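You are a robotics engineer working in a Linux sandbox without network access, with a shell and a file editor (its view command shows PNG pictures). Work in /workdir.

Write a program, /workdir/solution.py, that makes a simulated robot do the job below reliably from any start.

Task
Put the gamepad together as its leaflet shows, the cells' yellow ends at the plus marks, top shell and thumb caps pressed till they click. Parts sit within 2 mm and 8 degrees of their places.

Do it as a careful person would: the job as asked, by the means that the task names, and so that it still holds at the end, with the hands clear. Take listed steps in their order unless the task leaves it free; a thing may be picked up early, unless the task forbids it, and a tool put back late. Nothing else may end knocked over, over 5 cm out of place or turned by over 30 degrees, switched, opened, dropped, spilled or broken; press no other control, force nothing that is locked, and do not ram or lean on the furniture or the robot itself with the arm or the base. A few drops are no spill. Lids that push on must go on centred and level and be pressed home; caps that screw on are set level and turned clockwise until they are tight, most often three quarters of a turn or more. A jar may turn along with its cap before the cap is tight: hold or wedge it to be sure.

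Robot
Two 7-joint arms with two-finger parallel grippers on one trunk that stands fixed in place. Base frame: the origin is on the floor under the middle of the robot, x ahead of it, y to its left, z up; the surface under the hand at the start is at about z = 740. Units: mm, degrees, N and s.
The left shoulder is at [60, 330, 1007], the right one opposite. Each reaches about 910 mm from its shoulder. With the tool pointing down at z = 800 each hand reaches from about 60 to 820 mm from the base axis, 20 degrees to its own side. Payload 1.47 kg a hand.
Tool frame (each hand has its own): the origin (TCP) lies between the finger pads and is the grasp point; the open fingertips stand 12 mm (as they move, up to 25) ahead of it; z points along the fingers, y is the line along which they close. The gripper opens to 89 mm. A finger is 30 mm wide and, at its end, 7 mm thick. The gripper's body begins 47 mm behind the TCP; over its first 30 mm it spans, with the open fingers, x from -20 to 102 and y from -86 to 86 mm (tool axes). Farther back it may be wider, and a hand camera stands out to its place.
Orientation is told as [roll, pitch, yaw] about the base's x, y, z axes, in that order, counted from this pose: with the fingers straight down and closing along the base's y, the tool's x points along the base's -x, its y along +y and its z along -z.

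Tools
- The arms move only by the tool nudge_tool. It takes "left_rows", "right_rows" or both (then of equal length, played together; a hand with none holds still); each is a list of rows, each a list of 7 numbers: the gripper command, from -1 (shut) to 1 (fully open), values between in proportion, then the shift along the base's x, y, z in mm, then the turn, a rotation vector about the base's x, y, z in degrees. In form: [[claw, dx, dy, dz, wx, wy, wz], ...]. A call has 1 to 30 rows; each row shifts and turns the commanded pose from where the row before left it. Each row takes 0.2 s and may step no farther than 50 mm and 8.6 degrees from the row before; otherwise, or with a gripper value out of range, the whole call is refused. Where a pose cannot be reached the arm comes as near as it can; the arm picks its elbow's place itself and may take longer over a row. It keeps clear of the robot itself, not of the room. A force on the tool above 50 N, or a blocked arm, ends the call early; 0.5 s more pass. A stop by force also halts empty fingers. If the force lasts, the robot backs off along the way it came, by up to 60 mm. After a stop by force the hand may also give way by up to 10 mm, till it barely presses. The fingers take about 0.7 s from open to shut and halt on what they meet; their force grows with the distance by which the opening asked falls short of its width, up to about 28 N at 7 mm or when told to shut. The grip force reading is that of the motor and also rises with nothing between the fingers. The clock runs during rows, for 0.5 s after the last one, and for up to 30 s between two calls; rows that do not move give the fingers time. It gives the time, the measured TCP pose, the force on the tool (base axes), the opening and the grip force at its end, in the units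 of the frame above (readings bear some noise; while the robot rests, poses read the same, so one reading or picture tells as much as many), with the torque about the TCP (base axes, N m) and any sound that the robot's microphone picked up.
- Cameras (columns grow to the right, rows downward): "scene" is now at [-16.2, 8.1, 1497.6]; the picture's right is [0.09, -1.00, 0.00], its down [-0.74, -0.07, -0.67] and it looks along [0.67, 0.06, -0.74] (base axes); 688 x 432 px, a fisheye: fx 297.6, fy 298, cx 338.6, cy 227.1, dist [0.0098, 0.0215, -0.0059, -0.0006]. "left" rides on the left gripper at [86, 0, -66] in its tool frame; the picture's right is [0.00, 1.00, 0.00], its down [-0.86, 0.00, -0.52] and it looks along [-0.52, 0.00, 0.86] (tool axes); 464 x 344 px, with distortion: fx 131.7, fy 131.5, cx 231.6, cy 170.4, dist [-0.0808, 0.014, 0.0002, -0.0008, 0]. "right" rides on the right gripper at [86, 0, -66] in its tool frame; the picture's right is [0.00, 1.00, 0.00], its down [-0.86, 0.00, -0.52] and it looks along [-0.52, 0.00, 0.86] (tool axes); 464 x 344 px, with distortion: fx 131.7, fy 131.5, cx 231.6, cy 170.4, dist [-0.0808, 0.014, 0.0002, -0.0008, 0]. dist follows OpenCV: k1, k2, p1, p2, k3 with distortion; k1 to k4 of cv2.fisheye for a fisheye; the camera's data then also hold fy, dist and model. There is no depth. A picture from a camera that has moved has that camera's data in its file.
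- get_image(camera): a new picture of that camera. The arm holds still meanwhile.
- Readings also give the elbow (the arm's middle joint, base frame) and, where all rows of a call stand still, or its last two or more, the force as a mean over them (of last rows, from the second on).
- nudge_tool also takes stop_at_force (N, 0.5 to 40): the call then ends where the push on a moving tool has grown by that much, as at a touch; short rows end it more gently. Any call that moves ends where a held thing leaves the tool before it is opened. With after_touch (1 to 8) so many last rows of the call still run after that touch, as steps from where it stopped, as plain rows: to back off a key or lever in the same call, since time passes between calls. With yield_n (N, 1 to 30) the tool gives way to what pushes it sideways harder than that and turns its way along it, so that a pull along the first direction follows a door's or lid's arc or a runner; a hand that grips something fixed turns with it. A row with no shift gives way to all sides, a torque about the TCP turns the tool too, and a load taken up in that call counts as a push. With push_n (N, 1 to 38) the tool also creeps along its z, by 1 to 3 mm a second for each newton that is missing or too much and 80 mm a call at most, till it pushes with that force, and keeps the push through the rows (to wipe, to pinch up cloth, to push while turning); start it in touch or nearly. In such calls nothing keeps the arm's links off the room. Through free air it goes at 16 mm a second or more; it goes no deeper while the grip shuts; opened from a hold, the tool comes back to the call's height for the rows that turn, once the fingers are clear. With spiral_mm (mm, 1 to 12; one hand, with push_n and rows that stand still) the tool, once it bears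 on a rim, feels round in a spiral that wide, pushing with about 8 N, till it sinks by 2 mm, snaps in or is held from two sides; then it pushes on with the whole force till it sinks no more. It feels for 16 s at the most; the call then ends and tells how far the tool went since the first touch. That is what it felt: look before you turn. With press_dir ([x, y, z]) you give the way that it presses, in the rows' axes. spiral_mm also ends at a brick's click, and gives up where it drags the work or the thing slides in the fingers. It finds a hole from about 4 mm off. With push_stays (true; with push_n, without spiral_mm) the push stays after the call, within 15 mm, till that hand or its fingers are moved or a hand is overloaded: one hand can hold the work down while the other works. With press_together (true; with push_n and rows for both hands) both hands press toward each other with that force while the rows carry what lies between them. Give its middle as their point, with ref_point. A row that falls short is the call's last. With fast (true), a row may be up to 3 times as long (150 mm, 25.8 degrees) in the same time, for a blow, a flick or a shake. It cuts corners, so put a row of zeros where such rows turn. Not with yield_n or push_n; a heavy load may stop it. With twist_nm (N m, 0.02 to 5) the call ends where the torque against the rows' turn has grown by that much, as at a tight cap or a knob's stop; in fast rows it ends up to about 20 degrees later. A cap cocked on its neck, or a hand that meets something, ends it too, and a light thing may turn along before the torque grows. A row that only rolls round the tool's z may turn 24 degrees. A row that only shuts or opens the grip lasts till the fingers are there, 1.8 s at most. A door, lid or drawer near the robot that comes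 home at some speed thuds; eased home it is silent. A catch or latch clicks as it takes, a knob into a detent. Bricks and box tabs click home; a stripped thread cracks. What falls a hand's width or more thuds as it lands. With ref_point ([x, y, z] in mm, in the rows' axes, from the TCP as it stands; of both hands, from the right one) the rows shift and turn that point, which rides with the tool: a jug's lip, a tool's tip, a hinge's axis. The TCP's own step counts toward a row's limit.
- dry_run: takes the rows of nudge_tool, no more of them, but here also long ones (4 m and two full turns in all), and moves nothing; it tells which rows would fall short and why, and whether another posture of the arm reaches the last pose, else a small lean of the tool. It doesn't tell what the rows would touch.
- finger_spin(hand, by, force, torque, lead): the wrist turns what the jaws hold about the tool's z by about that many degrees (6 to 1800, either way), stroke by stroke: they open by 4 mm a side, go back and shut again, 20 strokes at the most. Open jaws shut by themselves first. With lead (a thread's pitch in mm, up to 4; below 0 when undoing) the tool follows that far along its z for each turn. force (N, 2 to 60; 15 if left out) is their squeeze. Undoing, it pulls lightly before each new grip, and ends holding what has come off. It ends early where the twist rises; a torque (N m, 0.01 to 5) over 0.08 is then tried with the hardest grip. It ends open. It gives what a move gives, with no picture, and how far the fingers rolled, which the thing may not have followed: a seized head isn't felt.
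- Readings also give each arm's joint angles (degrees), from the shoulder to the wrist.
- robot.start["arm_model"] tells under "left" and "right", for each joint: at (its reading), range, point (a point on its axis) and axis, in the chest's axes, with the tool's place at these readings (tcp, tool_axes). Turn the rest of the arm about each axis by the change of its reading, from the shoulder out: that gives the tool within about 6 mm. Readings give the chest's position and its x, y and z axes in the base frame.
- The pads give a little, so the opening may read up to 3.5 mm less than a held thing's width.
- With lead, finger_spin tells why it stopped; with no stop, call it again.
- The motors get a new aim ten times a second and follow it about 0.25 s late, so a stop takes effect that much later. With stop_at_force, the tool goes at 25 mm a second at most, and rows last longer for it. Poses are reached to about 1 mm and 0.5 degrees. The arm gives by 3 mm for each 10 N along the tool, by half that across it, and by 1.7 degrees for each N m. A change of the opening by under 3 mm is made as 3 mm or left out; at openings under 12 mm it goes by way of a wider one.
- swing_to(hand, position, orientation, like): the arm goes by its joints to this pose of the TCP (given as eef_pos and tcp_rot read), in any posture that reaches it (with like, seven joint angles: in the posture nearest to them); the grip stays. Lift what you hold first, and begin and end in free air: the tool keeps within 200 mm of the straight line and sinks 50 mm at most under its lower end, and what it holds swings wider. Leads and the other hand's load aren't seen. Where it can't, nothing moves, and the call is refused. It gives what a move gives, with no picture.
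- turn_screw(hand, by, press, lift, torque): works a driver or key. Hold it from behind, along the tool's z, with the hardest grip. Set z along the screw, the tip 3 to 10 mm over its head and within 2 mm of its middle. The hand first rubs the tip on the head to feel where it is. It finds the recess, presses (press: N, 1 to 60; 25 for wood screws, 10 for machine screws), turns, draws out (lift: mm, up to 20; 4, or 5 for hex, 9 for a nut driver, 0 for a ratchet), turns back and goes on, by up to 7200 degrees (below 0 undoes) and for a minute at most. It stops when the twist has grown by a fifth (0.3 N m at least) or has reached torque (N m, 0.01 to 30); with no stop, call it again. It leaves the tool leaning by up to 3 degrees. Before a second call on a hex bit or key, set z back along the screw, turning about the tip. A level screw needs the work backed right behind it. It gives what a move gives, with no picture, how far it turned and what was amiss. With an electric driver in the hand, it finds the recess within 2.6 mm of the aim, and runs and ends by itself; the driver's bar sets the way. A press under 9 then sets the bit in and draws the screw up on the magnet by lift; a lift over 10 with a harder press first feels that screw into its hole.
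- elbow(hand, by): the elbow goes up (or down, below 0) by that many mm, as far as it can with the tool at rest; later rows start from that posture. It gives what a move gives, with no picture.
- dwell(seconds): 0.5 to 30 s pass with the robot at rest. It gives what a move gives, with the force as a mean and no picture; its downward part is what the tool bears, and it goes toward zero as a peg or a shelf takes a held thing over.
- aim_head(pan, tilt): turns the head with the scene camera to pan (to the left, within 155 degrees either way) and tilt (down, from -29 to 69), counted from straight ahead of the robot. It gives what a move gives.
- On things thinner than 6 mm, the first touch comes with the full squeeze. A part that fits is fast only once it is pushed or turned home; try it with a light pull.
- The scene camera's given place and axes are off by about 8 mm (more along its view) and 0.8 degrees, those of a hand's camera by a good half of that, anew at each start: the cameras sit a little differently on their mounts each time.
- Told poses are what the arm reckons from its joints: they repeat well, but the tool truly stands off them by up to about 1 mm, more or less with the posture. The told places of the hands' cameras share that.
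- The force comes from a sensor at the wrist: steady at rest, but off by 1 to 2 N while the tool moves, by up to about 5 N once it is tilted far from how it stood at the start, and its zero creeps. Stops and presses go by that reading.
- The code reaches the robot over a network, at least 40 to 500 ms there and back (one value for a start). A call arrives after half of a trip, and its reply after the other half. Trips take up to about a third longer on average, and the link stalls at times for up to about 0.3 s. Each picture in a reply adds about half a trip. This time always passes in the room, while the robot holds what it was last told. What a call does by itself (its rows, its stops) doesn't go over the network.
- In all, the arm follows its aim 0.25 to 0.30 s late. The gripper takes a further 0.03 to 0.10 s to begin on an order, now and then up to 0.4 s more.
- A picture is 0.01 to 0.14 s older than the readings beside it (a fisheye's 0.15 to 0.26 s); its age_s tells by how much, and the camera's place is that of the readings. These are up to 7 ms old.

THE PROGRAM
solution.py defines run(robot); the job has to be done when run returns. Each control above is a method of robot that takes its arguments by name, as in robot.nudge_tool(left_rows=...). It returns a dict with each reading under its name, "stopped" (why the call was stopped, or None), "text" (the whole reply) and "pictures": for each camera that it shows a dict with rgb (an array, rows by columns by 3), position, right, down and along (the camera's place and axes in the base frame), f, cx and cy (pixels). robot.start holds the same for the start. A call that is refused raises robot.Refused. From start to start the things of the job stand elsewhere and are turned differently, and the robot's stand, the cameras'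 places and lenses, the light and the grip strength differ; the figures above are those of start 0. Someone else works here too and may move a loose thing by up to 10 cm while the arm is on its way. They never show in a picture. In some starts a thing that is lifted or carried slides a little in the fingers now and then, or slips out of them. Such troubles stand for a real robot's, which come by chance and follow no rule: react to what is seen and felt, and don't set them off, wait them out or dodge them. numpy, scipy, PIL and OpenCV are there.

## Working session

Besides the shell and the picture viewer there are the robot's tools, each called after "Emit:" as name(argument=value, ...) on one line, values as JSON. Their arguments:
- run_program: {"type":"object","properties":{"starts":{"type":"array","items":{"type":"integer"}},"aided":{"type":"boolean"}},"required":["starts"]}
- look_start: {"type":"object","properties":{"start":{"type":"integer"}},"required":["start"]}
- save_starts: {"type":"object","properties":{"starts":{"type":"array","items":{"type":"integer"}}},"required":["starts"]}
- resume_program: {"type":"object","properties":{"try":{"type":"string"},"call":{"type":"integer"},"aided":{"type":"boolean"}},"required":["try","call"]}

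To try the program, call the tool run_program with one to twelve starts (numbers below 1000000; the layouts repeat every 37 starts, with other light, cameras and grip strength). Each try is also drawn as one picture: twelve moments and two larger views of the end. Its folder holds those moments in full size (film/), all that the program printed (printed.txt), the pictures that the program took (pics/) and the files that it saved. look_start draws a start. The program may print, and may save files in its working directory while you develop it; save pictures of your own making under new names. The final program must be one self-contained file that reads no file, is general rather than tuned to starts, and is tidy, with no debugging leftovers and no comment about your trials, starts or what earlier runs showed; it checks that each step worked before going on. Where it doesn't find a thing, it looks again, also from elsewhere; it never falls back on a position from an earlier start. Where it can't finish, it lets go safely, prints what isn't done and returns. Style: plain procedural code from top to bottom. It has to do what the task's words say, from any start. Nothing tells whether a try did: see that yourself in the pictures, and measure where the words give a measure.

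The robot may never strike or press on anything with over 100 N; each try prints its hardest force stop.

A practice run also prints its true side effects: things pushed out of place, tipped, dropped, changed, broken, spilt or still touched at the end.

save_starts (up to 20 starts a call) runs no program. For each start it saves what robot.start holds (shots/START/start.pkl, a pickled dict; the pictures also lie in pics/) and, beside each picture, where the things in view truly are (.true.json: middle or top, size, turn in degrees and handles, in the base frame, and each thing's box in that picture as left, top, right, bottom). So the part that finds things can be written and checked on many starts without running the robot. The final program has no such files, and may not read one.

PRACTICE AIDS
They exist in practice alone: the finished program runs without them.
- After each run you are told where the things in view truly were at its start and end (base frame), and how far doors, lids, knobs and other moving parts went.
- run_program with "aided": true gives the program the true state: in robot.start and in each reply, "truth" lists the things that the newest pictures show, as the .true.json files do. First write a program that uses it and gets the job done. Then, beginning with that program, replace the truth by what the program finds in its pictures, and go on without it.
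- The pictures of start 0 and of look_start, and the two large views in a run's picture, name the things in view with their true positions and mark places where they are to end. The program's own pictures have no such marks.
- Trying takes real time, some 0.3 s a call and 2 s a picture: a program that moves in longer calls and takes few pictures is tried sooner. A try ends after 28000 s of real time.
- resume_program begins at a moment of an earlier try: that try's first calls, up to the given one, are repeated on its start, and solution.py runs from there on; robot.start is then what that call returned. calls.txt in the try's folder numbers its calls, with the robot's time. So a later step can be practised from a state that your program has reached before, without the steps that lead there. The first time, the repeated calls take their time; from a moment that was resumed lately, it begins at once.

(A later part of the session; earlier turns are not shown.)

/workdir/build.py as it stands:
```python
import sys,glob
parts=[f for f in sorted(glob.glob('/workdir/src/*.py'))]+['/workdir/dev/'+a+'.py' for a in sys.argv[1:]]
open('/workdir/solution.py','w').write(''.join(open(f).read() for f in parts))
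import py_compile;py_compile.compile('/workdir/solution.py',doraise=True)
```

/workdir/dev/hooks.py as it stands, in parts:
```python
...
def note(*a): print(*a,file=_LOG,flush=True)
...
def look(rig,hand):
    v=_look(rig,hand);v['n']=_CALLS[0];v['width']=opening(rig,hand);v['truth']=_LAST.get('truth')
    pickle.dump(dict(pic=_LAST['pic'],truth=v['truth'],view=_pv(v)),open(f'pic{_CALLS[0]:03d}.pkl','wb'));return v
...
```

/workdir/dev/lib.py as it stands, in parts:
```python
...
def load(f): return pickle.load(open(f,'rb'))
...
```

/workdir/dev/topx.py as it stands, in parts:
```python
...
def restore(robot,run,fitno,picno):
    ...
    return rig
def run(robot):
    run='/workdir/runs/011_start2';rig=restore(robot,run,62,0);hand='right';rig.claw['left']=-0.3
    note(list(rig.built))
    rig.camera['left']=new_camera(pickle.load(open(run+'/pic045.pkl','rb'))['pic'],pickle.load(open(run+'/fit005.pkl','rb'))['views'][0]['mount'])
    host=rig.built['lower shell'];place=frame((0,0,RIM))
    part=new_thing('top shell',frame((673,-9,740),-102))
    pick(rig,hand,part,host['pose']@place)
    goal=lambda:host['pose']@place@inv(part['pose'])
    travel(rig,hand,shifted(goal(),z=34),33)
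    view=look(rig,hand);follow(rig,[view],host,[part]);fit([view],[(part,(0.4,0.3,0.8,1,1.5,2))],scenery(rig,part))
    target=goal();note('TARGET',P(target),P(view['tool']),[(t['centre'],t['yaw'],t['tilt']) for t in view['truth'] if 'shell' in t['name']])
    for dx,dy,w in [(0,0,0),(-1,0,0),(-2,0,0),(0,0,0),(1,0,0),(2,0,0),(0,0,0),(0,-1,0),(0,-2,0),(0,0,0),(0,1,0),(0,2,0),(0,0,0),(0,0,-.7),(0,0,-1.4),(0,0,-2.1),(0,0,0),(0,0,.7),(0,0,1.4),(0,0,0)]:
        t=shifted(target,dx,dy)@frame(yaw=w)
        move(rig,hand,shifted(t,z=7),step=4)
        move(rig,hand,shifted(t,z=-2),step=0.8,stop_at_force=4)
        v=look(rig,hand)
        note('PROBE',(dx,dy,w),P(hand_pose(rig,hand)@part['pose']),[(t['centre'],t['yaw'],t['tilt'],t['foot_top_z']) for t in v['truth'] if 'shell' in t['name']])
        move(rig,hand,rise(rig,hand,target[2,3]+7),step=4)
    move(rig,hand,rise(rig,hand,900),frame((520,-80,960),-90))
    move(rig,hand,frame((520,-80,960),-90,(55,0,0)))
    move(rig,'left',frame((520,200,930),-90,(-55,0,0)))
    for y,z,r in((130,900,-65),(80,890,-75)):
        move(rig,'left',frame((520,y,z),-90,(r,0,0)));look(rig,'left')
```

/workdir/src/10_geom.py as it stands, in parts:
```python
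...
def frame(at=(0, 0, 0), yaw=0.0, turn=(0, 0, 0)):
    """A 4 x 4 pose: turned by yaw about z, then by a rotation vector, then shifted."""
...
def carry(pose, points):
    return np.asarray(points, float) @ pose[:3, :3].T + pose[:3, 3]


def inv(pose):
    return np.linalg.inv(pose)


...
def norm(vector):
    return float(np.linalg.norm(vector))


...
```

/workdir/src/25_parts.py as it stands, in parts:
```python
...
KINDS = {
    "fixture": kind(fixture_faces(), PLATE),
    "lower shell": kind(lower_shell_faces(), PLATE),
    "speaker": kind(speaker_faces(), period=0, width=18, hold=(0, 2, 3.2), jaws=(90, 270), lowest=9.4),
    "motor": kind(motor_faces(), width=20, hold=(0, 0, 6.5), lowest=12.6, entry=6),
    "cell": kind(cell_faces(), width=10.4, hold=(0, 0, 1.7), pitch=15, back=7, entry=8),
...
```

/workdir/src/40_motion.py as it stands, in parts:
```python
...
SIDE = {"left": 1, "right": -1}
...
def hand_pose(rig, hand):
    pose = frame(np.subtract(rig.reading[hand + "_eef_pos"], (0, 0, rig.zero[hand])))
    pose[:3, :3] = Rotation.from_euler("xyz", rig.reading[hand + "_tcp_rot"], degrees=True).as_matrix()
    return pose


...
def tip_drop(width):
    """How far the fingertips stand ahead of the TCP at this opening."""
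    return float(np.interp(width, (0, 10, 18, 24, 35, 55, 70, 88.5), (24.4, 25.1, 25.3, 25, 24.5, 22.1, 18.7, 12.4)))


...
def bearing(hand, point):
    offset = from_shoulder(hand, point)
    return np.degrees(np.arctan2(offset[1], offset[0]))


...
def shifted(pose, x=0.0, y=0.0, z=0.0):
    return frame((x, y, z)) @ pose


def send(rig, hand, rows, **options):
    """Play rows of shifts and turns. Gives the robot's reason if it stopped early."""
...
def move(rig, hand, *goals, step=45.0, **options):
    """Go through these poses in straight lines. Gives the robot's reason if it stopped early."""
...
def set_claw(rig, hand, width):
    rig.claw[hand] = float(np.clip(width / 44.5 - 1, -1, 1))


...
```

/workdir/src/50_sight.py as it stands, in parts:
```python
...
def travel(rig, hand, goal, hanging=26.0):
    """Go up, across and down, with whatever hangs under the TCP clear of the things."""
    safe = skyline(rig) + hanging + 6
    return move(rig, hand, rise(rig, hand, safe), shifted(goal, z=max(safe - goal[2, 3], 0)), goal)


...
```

```bash
cd /workdir && grep -vE "stop_at_force': 4" runs/016_start2/log.txt | sed "s/  */ /g; s/\.0,/,/g; s/\.0\]/]/g" | cut -c1-190; cd dev; python3 - <<'E'
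from lib import *
ims=[]
for f in sorted(glob.glob('../runs/016_start2/pic[0-9]*.pkl'))[-2:]:
    d=load(f);ims.append(cv2.resize((255*(d['pic']['rgb'][0:230,100:364,::-1]/255)**.6).astype('u1'),None,fx=3.5,fy=3.5,interpolation=cv2.INTER_CUBIC))
cv2.imwrite('a.png',np.hstack(ims))
E
```

```text
['lower shell', 'fixture', 'speaker', 'motor', 'motor4', 'cell', 'cell6', 'board', 'stick module', 'stick module9', 'direction pad', 'menu strip', 'button pad']
 fit001 0.91 top shell [673.5 -8.3 740.0 | 0.0 0.0 -101.6] d[-0.8, 0.4, -0, 0, 0, 0.4]
 fit002 0.90 top shell [673.5 -8.4 740.5 | 0.0 0.0 -101.5] d[0.1, 0, 0.5, 0, 0, 0]
 c5 [688.1 -11.5 768.8 | 0.3 -0.2 -101.8] F[-0.3, -0.1, 0.8] w75.2 {'stop_at_force': 5} 
 c6 [688.0 -11.5 769.4 | -0.0 -0.1 -101.8] F[-0.8, -0.1, 2.4] w56.5 
 fit003 0.83 lower shell [530.7 -19.9 748.0 | -0.1 0.0 -89.8] d[0.7, -0.5, 0, -0, -0.1, -0]
 fit004 0.76 top shell held [0.9 -15.1 -30.5 | 0.3 -0.6 -0.5] d[1, -0.1, -1.7, 0.4, -0.6, -0.7]
TARGET [545.9 -19.2 790.3 | 0.6 0.3 -89.3] [546.2 -19.6 823.1 | -0.0 0.1 -90] [([531, -20, 805], -90, 0), ([531, -19, 758], -90, 0)]
PROBE (0, 0, 0) [531.2 -20.1 760.3 | -0.1 -0.3 -90.1] [([531, -20, 773], -90, 0, [761, 785]), ([531, -19, 758], -90, 0, [748, 768])]
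PROBE (-1, 0, 0) [529.9 -20.4 760.2 | -0.0 0.1 -89.5] [([530, -20, 773], -89, 1, [761, 786]), ([530, -19, 758], -90, 0, [748, 768])]
PROBE (-2, 0, 0) [529.1 -18.9 762.2 | 0.5 -0.3 -90.1] [([529, -19, 775], -90, 1, [762, 788]), ([530, -19, 758], -90, 0, [748, 768])]
PROBE (0, 0, 0) [530.1 -20.4 760.7 | -0.1 0.2 -89.6] [([530, -20, 774], -89, 1, [761, 786]), ([530, -20, 758], -90, 0, [748, 768])]
PROBE (1, 0, 0) [532.5 -20.3 763.5 | -0.2 -0.4 -89.7] [([532, -20, 777], -89, 0, [765, 788]), ([530, -20, 758], -90, 0, [748, 768])]
PROBE (2, 0, 0) [532.5 -20.0 763.4 | -0.4 0.0 -89.7] [([532, -19, 776], -89, 0, [765, 788]), ([530, -20, 758], -90, 0, [748, 768])]
PROBE (0, 0, 0) [531.1 -19.4 760.2 | -0.0 0.0 -90] [([531, -19, 773], -90, 1, [761, 785]), ([531, -19, 758], -90, 0, [748, 768])]
PROBE (0, -1, 0) [530.8 -21.4 760.2 | 0.1 0.0 -90] [([531, -21, 773], -90, 1, [761, 786]), ([531, -20, 758], -90, 0, [748, 768])]
PROBE (0, -2, 0) [530.8 -21.3 760.2 | 0.1 0.0 -90] [([531, -21, 773], -90, 1, [761, 786]), ([531, -20, 758], -90, 0, [748, 768])]
PROBE (0, 0, 0) [531.2 -19.9 762.3 | -0.5 -0.2 -89.6] [([531, -19, 775], -89, 0, [764, 787]), ([531, -20, 758], -90, 0, [748, 768])]
PROBE (0, 1, 0) [530.5 -19.1 762.7 | -0.1 0.1 -89.9] [([531, -19, 776], -90, 1, [764, 788]), ([531, -20, 758], -90, 0, [748, 768])]
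PROBE (0, 2, 0) [531.1 -17.9 766.0 | 0.1 -0.1 -90.1] [([531, -17, 779], -90, 1, [767, 791]), ([531, -20, 758], -90, 0, [748, 768])]
PROBE (0, 0, 0) [530.2 -19.8 760.9 | -0.0 -0.1 -89.6] [([530, -19, 774], -89, 1, [761, 786]), ([530, -19, 758], -90, 0, [748, 768])]
PROBE (0, 0, -0.7) [530.6 -19.5 760.2 | -0.0 -0.1 -90.6] [([531, -19, 773], -90, 1, [761, 785]), ([530, -19, 758], -90, 0, [748, 768])]
PROBE (0, 0, -1.4) [531.5 -19.4 759.8 | -0.2 -0.2 -91.1] [([531, -19, 773], -91, 0, [761, 784]), ([531, -19, 758], -90, 0, [748, 768])]
PROBE (0, 0, -2.1) [530.5 -19.1 763.1 | -0.1 0.2 -91.9] [([531, -19, 776], -92, 1, [764, 788]), ([530, -19, 758], -90, 0, [748, 768])]
PROBE (0, 0, 0) [530.7 -20.1 760.3 | -0.0 0.1 -89.8] [([531, -20, 773], -89, 1, [761, 785]), ([531, -19, 758], -90, 0, [748, 768])]
PROBE (0, 0, 0.7) [530.6 -20.2 760.8 | -0.0 0.1 -89.3] [([531, -20, 774], -89, 1, [761, 786]), ([531, -19, 758], -90, 0, [748, 768])]
PROBE (0, 0, 1.4) [531.1 -20.5 760.9 | 0.0 -0.4 -88.3] [([531, -20, 774], -88, 0, [762, 786]), ([531, -19, 758], -90, 0, [748, 768])]
PROBE (0, 0, 0) [530.9 -19.8 760.2 | 0.1 0.2 -89.6] [([531, -19, 773], -89, 1, [761, 786]), ([531, -19, 758], -90, 0, [748, 768])]
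```

View /workdir/dev/a.png

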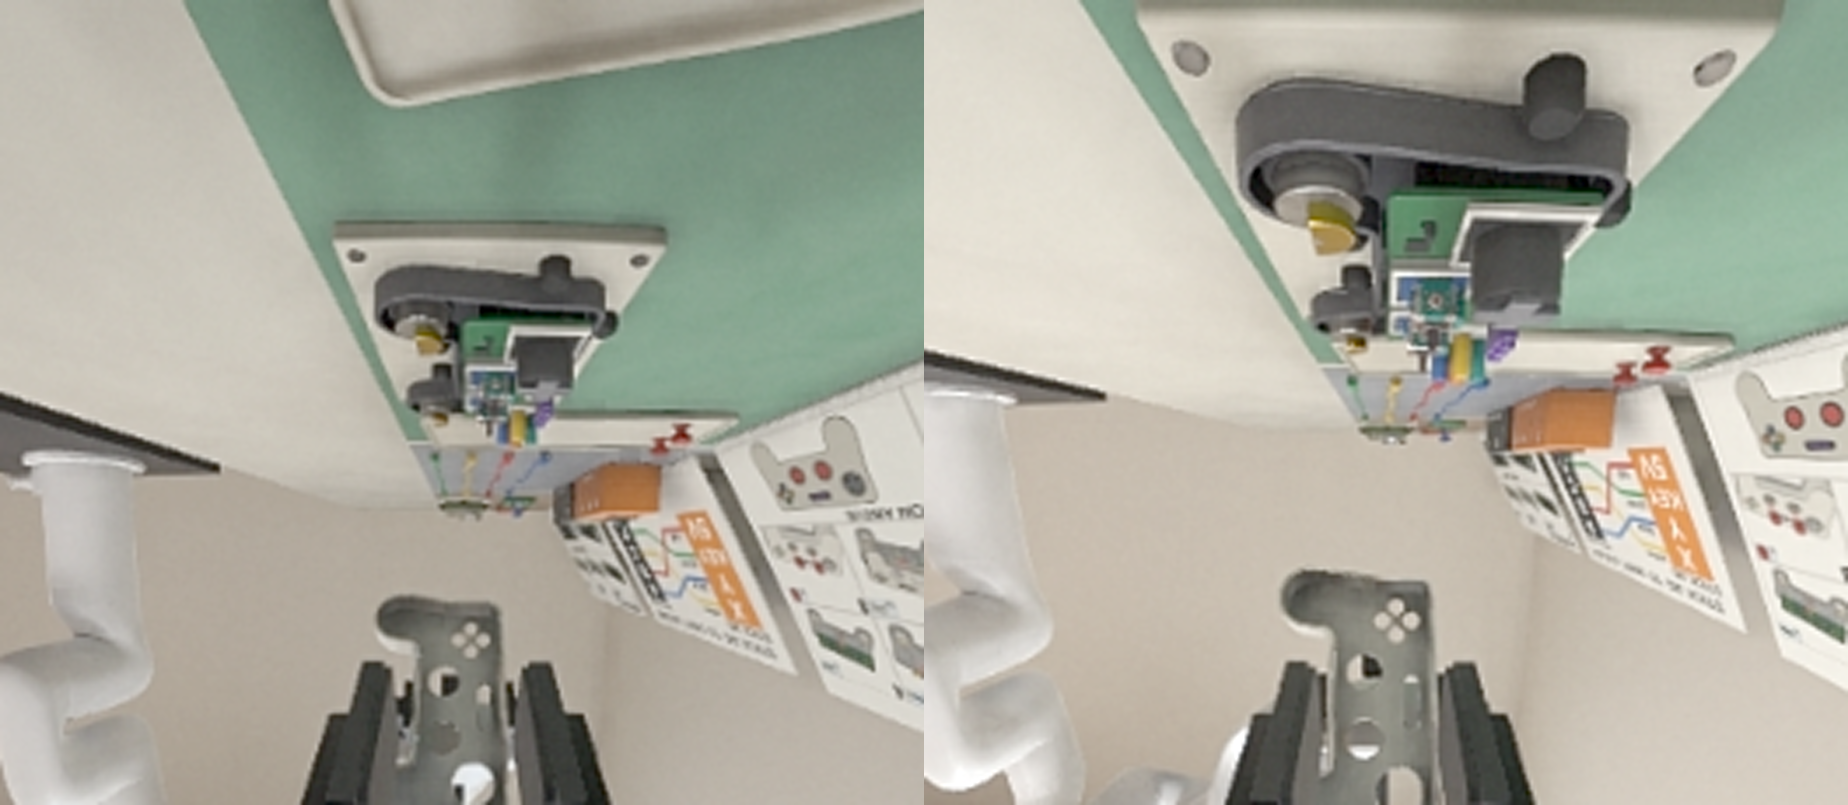

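```bash
cd /workdir && python3 - <<'E'
s=open('dev/capx.py').read()
a=s.index("def run(robot)")
s=s[:a]+'''def run(robot):
    s,hand=(2,'right') if robot.start['right_eef_pos'][1]>-200 else (10,'left')
    run=f'/workdir/runs/011_start{s}';rig=restore(robot,run,67,0);rig.claw[hand]=0.4
    top=rig.built['top shell'];set_claw(rig,hand,0)
    for x,y in ((0,16),(-33,0),(33,0),(0,-6))[:4 if s==2 else 0]+((0,16),):
        spot=frame(carry(top['pose'],(x,y,22+tip_drop(0))),90*SIDE[hand] if x==0 else 180)
        travel(rig,hand,shifted(spot,z=12),30);move(rig,hand,shifted(spot,z=-8),step=1.0,stop_at_force=3)
        b=np.radians(bearing(hand,spot[:3,3]));inw=-np.array([np.cos(b),np.sin(b),0])
        send(rig,hand,[[*(inw*0.5),0,0,0]]*5+[[0]*6]*3,push_n=22);rig.aim[hand]=hand_pose(rig,hand)
        if 'snap' in rig.reading['text']: break
    else:
        for a in (180,0,90,270,225,45,135,315):
            d=np.array([np.cos(np.radians(a)),np.sin(np.radians(a)),0])
            send(rig,hand,[[*(inw*0.5),0,0,0]]*5+[[*(d*0.7),0,0,0]]*5+[[0]*6]*1,push_n=22);rig.aim[hand]=hand_pose(rig,hand)
            v=look(rig,hand);note('T',a,[(t['centre'],t['yaw'],t['tilt'],t['foot_top_z']) for t in v['truth'] if 'shell' in t['name'] or 'menu' in t['name']])
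            if [t for t in v['truth'] if t['name']=='top shell'][0]['foot_top_z'][1]<782.5 and hand_pose(rig,hand)[2,3]<806.9: break
    move(rig,hand,shifted(rig.aim[hand],z=30));v=look(rig,hand)
    note('T',[(t['centre'],t['yaw'],t['tilt'],t['foot_top_z']) for t in v['truth'] if 'shell' in t['name']])
'''
open('dev/topx.py','w').write(s)
E
python3 build.py hooks topx
```

```text
(no output)
```

Emit:
resume_program(try="011_start2", call=236, aided=true)

```text
start 2: the program ran to its end; ended at 399 s after 5 calls; force stops 0; side effects: none; picture: runs/017_start2/film.png
truly, at the start (base frame, mm): rumble motor middle [618.0, 226.0, 754.0], turned -78.0 degrees; battery cell middle [556.0, 187.0, 749.0], turned -78.0 degrees; rumble motor middle [628.0, 176.0, 754.0], turned -78.0 degrees; battery cell middle [517.0, 178.0, 749.0], turned -78.0 degrees; speaker middle [590.0, 194.0, 749.0], turned -78.0 degrees; gamepad board middle [712.0, 176.0, 755.0], turned -90.0 degrees; plug-in stick module middle [645.0, -174.0, 756.0], turned -85.0 degrees; plug-in stick module middle [649.0, -228.0, 756.0], turned -85.0 degrees; direction pad middle [523.0, -184.0, 754.0], turned -85.0 degrees; button pad middle [527.0, -238.0, 755.0], turned -85.0 degrees; menu key strip middle [585.0, -206.0, 754.0], turned -85.0 degrees; top shell middle [673.0, -9.0, 751.0], turned -102.0 degrees; red thumb cap middle [709.0, -170.0, 751.0], turned -85.0 degrees; red thumb cap middle [713.0, -222.0, 751.0], turned -85.0 degrees; inner parts tray middle [568.0, 189.0, 744.0], turned -78.0 degrees; lower shell middle [530.0, -20.0, 758.0], turned -90.0 degrees
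truly, at the end (base frame, mm): gamepad board middle [547.0, -19.0, 766.0], turned -90.0 degrees; plug-in stick module middle [536.0, 0.0, 776.0], turned -90.0 degrees; plug-in stick module middle [536.0, -38.0, 776.0], turned -89.0 degrees; direction pad middle [555.0, 30.0, 775.0], turned -1.0 degrees; menu key strip middle [563.0, -19.0, 774.0], turned -89.0 degrees; top shell middle [531.0, -19.0, 771.0], turned -90.0 degrees; red thumb cap middle [709.0, -170.0, 751.0], turned -85.0 degrees; red thumb cap middle [713.0, -222.0, 751.0], turned -85.0 degrees; lower shell middle [531.0, -19.0, 758.0], turned -90.0 degrees; keys tray middle [619.0, -203.0, 744.0], turned -85.0 degrees; inner parts tray middle [568.0, 189.0, 744.0], turned -78.0 degrees; board rest middle [711.0, 177.0, 746.0], turned -90.0 degrees; yellow plug middle [534.0, -325.0, 746.0], turned -180.0 degrees; leaflet middle [870.0, -33.0, 873.0], turned -89.0 degrees
```

```bash
cd /workdir && sed "s/  */ /g; s/\.0,/,/g; s/\.0\]/]/g" runs/017_start2/log.txt | cut -c1-170
```

```text
 c2 [546.9 -19.1 807.8 | -0.2 0.1 -89.8] F[-0.3, -0.1, 1.1] w0.0 {'stop_at_force': 3} stopped in row 13 (right hand): touch
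 c3 [547.1 -19.3 806.0 | -0.1 -0.3 -89.8] F[-7.2, -4.3, 21.4] w0.0 {'push_n': 22} heard: snap 
T [([531, -19, 771], -90, 0, [760, 782]), ([531, -19, 758], -90, 0, [748, 768])]
```

```bash
cd /workdir && sed -n '/STEP top/,/STEP left cap/p' runs/011_start10/log.txt | cut -c1-120 | tail -7; sed -n 232,240p runs/011_start10/calls.txt | tr '\n' ' '
```

```text
  c233 [547.7 30.4 790.9 | 0.6 0.9 -89.2] F[0.0, -0.3, 0.5] w64.5  
   fit064 0.78 top shell [531.4 31.0 763.0 | -0.4 -0.3 -89.3] d[-1.5, 0.1, 3.0, 0.4, -0.4, 0.3]
   RESULT [-1.6 0.2 3.2 | 0.3 -0.4 0.3] [([531.0, 30.0, 773.0], -89.0, 1, [761.0, 785.0])]
  c239 [547.2 31.7 808.4 | 0.2 0.1 90.1] F[0.0, 0.3, 1.3] w0.0 {'stop_at_force': 4} stopped in row 7 (left hand): touch
  c240 [548.3 30.7 807.3 | 0.0 -0.2 90.1] F[-6.9, 5.3, 20.4] w0.0 {'push_n': 20} 
  c241 [548.7 30.1 807.2 | -0.1 -0.2 90.1] F[-13.4, 8.2, 33.9] w0.0 {'push_n': 35} 
STEP left cap right call 243 t 371.6 real 462
232 348.0 s nudge_tool 233 349.1 s nudge_tool 234 350.6 s nudge_tool 235 350.9 s get_image 236 352.8 s nudge_tool 237 353.0 s get_image 238 359.9 s nudge_tool 239 362.1 s nudge_tool 240 364.4 s nudge_tool 
```

Emit:
resume_program(try="011_start10", call=237, aided=true)

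```text
start 10: the program crashed; ended at 369 s after 5 calls; force stops 0; side effects: gp top is still touched; gp cross does not stay where it was left; gp top does not stay where it was left; picture: runs/018_start10/film.png
truly, at the start (base frame, mm): rumble motor middle [617.0, 225.0, 754.0], turned -104.0 degrees; battery cell middle [545.0, 216.0, 749.0], turned -104.0 degrees; rumble motor middle [605.0, 174.0, 754.0], turned -104.0 degrees; battery cell middle [506.0, 226.0, 749.0], turned -104.0 degrees; speaker middle [578.0, 208.0, 749.0], turned -104.0 degrees; gamepad board middle [712.0, 260.0, 755.0], turned -101.0 degrees; plug-in stick module middle [650.0, -131.0, 756.0], turned -92.0 degrees; plug-in stick module middle [648.0, -185.0, 756.0], turned -92.0 degrees; direction pad middle [528.0, -126.0, 754.0], turned -92.0 degrees; button pad middle [526.0, -180.0, 755.0], turned -92.0 degrees; menu key strip middle [587.0, -155.0, 754.0], turned -92.0 degrees; top shell middle [673.0, 12.0, 751.0], turned 102.0 degrees; red thumb cap middle [714.0, -134.0, 751.0], turned -92.0 degrees; red thumb cap middle [712.0, -186.0, 751.0], turned -92.0 degrees; inner parts tray middle [557.0, 213.0, 744.0], turned -104.0 degrees; lower shell middle [530.0, 30.0, 758.0], turned -90.0 degrees
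truly, at the end (base frame, mm): gamepad board middle [547.0, 30.0, 766.0], turned -90.0 degrees; plug-in stick module middle [536.0, 12.0, 776.0], turned -90.0 degrees; button pad middle [555.0, -19.0, 775.0], turned -90.0 degrees; menu key strip middle [563.0, 31.0, 774.0], turned -91.0 degrees; top shell middle [531.0, 30.0, 773.0], turned -89.0 degrees; red thumb cap middle [714.0, -134.0, 751.0], turned -92.0 degrees; red thumb cap middle [712.0, -186.0, 751.0], turned -92.0 degrees; lower shell middle [531.0, 30.0, 758.0], turned -90.0 degrees; green plug middle [491.0, -275.0, 746.0], turned -180.0 degrees; inner parts tray middle [557.0, 213.0, 744.0], turned -104.0 degrees; yellow plug middle [534.0, -275.0, 746.0], turned -180.0 degrees; keys tray middle [621.0, -157.0, 744.0], turned -92.0 degrees; red plug middle [577.0, -275.0, 746.0], turned -180.0 degrees; blue plug middle [620.0, -275.0, 746.0], turned -180.0 degrees; board rest middle [712.0, 260.0, 746.0], turned -101.0 degrees; leaflet middle [877.0, 16.0, 873.0], turned -90.0 degrees
Traceback (most recent call last):
  File "solution.py", line 905, in run
    v=look(rig,hand);note('T',a,[(t['centre'],t['yaw'],t['tilt'],t['foot_top_z']) for t in v['truth'] if 'shell' in t['name'] or 'menu' in t['name']])
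  File "solution.py", line 866, in look
    v=_look(rig,hand);v['n']=_CALLS[0];v['width']=opening(rig,hand);v['truth']=_LAST.get('truth')
  File "solution.py", line 681, in look
    camera=rig.camera[hand], fingers=fingers)
           ~~~~~~~~~~^^^^^^
KeyError: 'left'
```

```bash
cd /workdir && sed "s/  */ /g; s/\.0,/,/g; s/\.0\]/]/g" runs/018_start10/log.txt | cut -c1-170; tail -3 runs/018_start10/printed.txt
```

```text
 c2 [547.0 28.8 808.4 | 0.0 0.0 90.1] F[-0.1, 0.3, 1.4] w0.0 {'stop_at_force': 3} stopped in row 13 (left hand): touch
 c3 [548.0 28.3 807.3 | -0.4 -0.5 90.1] F[-5.3, 2.9, 21.6] w0.0 {'push_n': 22} 
 c4 [546.6 28.6 808.0 | -0.8 -1.4 90.2] F[2.8, 0.2, 20.6] w0.0 {'push_n': 22} 
    camera=rig.camera[hand], fingers=fingers)
           ~~~~~~~~~~^^^^^^
KeyError: 'left'
```

```bash
cd /workdir && sed -i "s/rig.claw\[hand\]=0.4/rig.claw[hand]=0.4;rig.camera['left']=rig.camera['right']/; s/if 'shell' in t\['name'\] or 'menu' in t\['name'\]/if 'shell' in t['name'] or 'dir' in t['name']/" dev/topx.py && python3 build.py hooks topx
```

```text
(no output)
```

Emit:
resume_program(try="011_start10", call=237, aided=true)

```text
start 10: the program ran to its end; ended at 393 s after 21 calls; force stops 0; side effects: none; picture: runs/019_start10/film.png
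truly, at the start (base frame, mm): rumble motor middle [617.0, 225.0, 754.0], turned -104.0 degrees; battery cell middle [545.0, 216.0, 749.0], turned -104.0 degrees; rumble motor middle [605.0, 174.0, 754.0], turned -104.0 degrees; battery cell middle [506.0, 226.0, 749.0], turned -104.0 degrees; speaker middle [578.0, 208.0, 749.0], turned -104.0 degrees; gamepad board middle [712.0, 260.0, 755.0], turned -101.0 degrees; plug-in stick module middle [650.0, -131.0, 756.0], turned -92.0 degrees; plug-in stick module middle [648.0, -185.0, 756.0], turned -92.0 degrees; direction pad middle [528.0, -126.0, 754.0], turned -92.0 degrees; button pad middle [526.0, -180.0, 755.0], turned -92.0 degrees; menu key strip middle [587.0, -155.0, 754.0], turned -92.0 degrees; top shell middle [673.0, 12.0, 751.0], turned 102.0 degrees; red thumb cap middle [714.0, -134.0, 751.0], turned -92.0 degrees; red thumb cap middle [712.0, -186.0, 751.0], turned -92.0 degrees; inner parts tray middle [557.0, 213.0, 744.0], turned -104.0 degrees; lower shell middle [530.0, 30.0, 758.0], turned -90.0 degrees
truly, at the end (base frame, mm): gamepad board middle [545.0, 31.0, 766.0], turned -90.0 degrees; plug-in stick module middle [534.0, 51.0, 776.0], turned -90.0 degrees; plug-in stick module middle [535.0, 13.0, 776.0], turned -90.0 degrees; direction pad middle [553.0, 80.0, 775.0], turned 0.0 degrees; button pad middle [554.0, -18.0, 775.0], turned -90.0 degrees; menu key strip middle [562.0, 32.0, 774.0], turned -90.0 degrees; top shell middle [530.0, 31.0, 771.0], turned -89.0 degrees; red thumb cap middle [712.0, -186.0, 751.0], turned -92.0 degrees; lower shell middle [530.0, 31.0, 758.0], turned -90.0 degrees; green plug middle [491.0, -275.0, 746.0], turned -180.0 degrees; inner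 parts tray middle [557.0, 213.0, 744.0], turned -104.0 degrees; yellow plug middle [534.0, -275.0, 746.0], turned -180.0 degrees; red plug middle [577.0, -275.0, 746.0], turned -180.0 degrees; keys tray middle [621.0, -157.0, 744.0], turned -92.0 degrees; blue plug middle [620.0, -275.0, 746.0], turned -180.0 degrees; board rest middle [712.0, 260.0, 746.0], turned -101.0 degrees
```

```bash
cd /workdir && sed "s/  */ /g; s/\.0,/,/g; s/\.0\]/]/g" runs/019_start10/log.txt | cut -c1-170
```

```text
 c2 [547.1 28.9 808.6 | 0.1 0.0 90.2] F[0.5, -0.2, 1.1] w0.0 {'stop_at_force': 3} stopped in row 13 (left hand): touch
 c3 [548.0 28.5 807.3 | -0.4 -0.4 90.1] F[-3.6, 2.1, 20.9] w0.0 {'push_n': 22} 
 c4 [547.0 28.7 807.7 | -0.8 -1.0 90.3] F[2.8, -0.3, 20.7] w0.0 {'push_n': 22} 
T 180 [([531, 30, 773], -89, 1, [760, 785]), ([531, 30, 758], -90, 0, [748, 768])]
 c6 [545.5 29.2 806.3 | -0.6 -0.7 90.1] F[-1.7, -0.2, 23.1] w0.0 {'push_n': 22} heard: snap 
T 0 [([530, 30, 771], -89, 0, [760, 783]), ([530, 30, 758], -90, 0, [748, 768])]
 c8 [545.1 29.7 806.3 | -1.0 -1.1 89.9] F[2, -6.5, 22] w0.0 {'push_n': 22} 
T 90 [([530, 31, 771], -89, 0, [760, 783]), ([530, 31, 758], -90, 0, [748, 768])]
 c10 [545.2 29.6 806.4 | -0.9 -1.4 89.8] F[4.7, -4.7, 22.8] w0.0 {'push_n': 22} 
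T 270 [([530, 31, 771], -89, 0, [760, 783]), ([530, 31, 758], -90, 0, [748, 768])]
 c12 [544.9 29.7 806.5 | -1.0 -2.0 89.9] F[11, -4.8, 21.6] w0.0 {'push_n': 22} 
T 225 [([530, 31, 771], -89, 0, [760, 783]), ([530, 31, 758], -90, 0, [748, 768])]
 c14 [543.1 30.6 806.5 | -1.2 -1.8 89.8] F[7.9, -7.7, 22.1] w0.0 {'push_n': 22} 
T 45 [([530, 31, 771], -89, 0, [760, 783]), ([530, 31, 758], -90, 0, [748, 768])]
 c16 [540.4 32.9 806.5 | -1.5 -2.1 89.6] F[11.7, -10.8, 21.5] w0.0 {'push_n': 22} 
T 135 [([530, 31, 771], -89, 0, [760, 783]), ([530, 31, 758], -90, 0, [748, 768])]
 c18 [538.3 34.7 806.6 | -1.3 -1.6 89.9] F[5.9, -6.2, 23.3] w0.0 {'push_n': 22} 
T 315 [([530, 31, 771], -89, 0, [760, 783]), ([530, 31, 758], -90, 0, [748, 768])]
T [([530, 31, 771], -89, 0, [760, 782]), ([530, 31, 758], -90, 0, [748, 768])]
```

```bash
cd /workdir/dev && export OMP_NUM_THREADS=1 && cat > inhand.py <<'E'
# usage: inhand.py thr runprefix...   true in-hand place (middle) against the expected and the fitted one
from lib import *
NAMES={'speaker':'speaker','motor':'rumble motor','cell':'battery cell','board':'gamepad board','stick module':'plug-in stick module','direction pad':'direction pad','menu strip':'menu key strip','button pad':'button pad','top shell':'top shell','thumb cap':'red thumb cap','lower shell':'lower shell'}
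thr=float(sys.argv[1]);S={}
for run in [r for a in sys.argv[2:] for r in sorted(glob.glob(f'/workdir/runs/{a}*'))]:
    for f in sorted(glob.glob(run+'/fit*.pkl')):
        r=load(f);b=r['loose'][0][0]
        if not b['hand']: continue
        v=r['views'][0];tr=load(f"{run}/pic{v['pic']:03d}.pkl")['truth']
        if not tr: continue
        mid=(0,0,KINDS[b['kind']]['height']/2);exp=carry(b['pose'],mid)
        c=[t for t in tr if t['name']==NAMES[b['kind']]]
        if not c: print(run[-10:],f[-7:-4],b['kind'],'not in truth');continue
        t=min(c,key=lambda t:norm(carry(inv(v['tool']),t['centre'])-exp));d=carry(inv(v['tool']),t['centre'])-exp
        S.setdefault(b['kind'],[]).append(d)
        if norm(d)>thr or t['tilt']>2.5: print(run[-10:],f[-7:-4],b['kind'],d.round(1),'tilt',t['tilt'],'yaw',t['yaw'],'w',v['width'])
for k,d in S.items(): print(k,len(d),np.median(d,0).round(1),np.std(d,0).round(1))
E
python3 inhand.py 1.8 011
```

```text
11_start10 028 cell [-0.6 -0.1 -0.1] tilt 3 yaw -90.0 w 10.5
11_start10 038 stick module [-1.3  0.2 -1.3] tilt 10 yaw -89.0 w 16.5
011_start2 028 cell [ 0.4 -0.2  0.2] tilt 5 yaw -90.0 w 10.5
011_start2 038 stick module [-0.4 -0.1 -0.3] tilt 5 yaw -91.0 w 16.4
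011_start2 043 stick module [-0.   0.9 -0.1] tilt 3 yaw -90.0 w 17.6
11_start21 020 cell [-0.8  0.2 -0.2] tilt 3 yaw -90.0 w 10.4
11_start21 030 board [-0.8  1.1  1.3] tilt 0 yaw -90.0 w 48.8
11_start21 055 button pad [ 0.5  0.1 -2. ] tilt 0 yaw -90.0 w 18.8
011_start7 008 speaker [0.6 0.4 0.4] tilt 4 yaw -90.0 w 17.1
011_start7 013 motor [-1.4 -0.1  1.6] tilt 0 yaw -93.0 w 19.6
011_start7 033 board [-1.9  0.5  0.5] tilt 0 yaw -90.0 w 49.3
011_start7 073 thumb cap [-0.4 -0.7  0.6] tilt 4 yaw -90.0 w 18.5
speaker 3 [-0.1  0.4  0.4] [0.4 0.7 0.4]
motor 8 [-0.5 -0.1  1. ] [0.4 0.2 0.4]
cell 8 [-0.5  0.1 -0.1] [0.5 0.3 0.3]
board 4 [-0.6  0.2  0.7] [0.9 0.6 0.5]
stick module 8 [-0.   0.7 -0.3] [0.6 0.5 0.4]
direction pad 4 [-0.2 -0.3 -0.4] [0.4 0.3 0.5]
menu strip 4 [-0.1  0.3  0.7] [0.5 0.2 0.8]
button pad 4 [-0.1 -0.1  0.3] [0.7 0.3 1. ]
top shell 4 [ 0.4  0.1 -0.6] [0.4 0.5 0.3]
thumb cap 8 [-0.4 -0.   0.6] [0.6 0.3 0.5]
```

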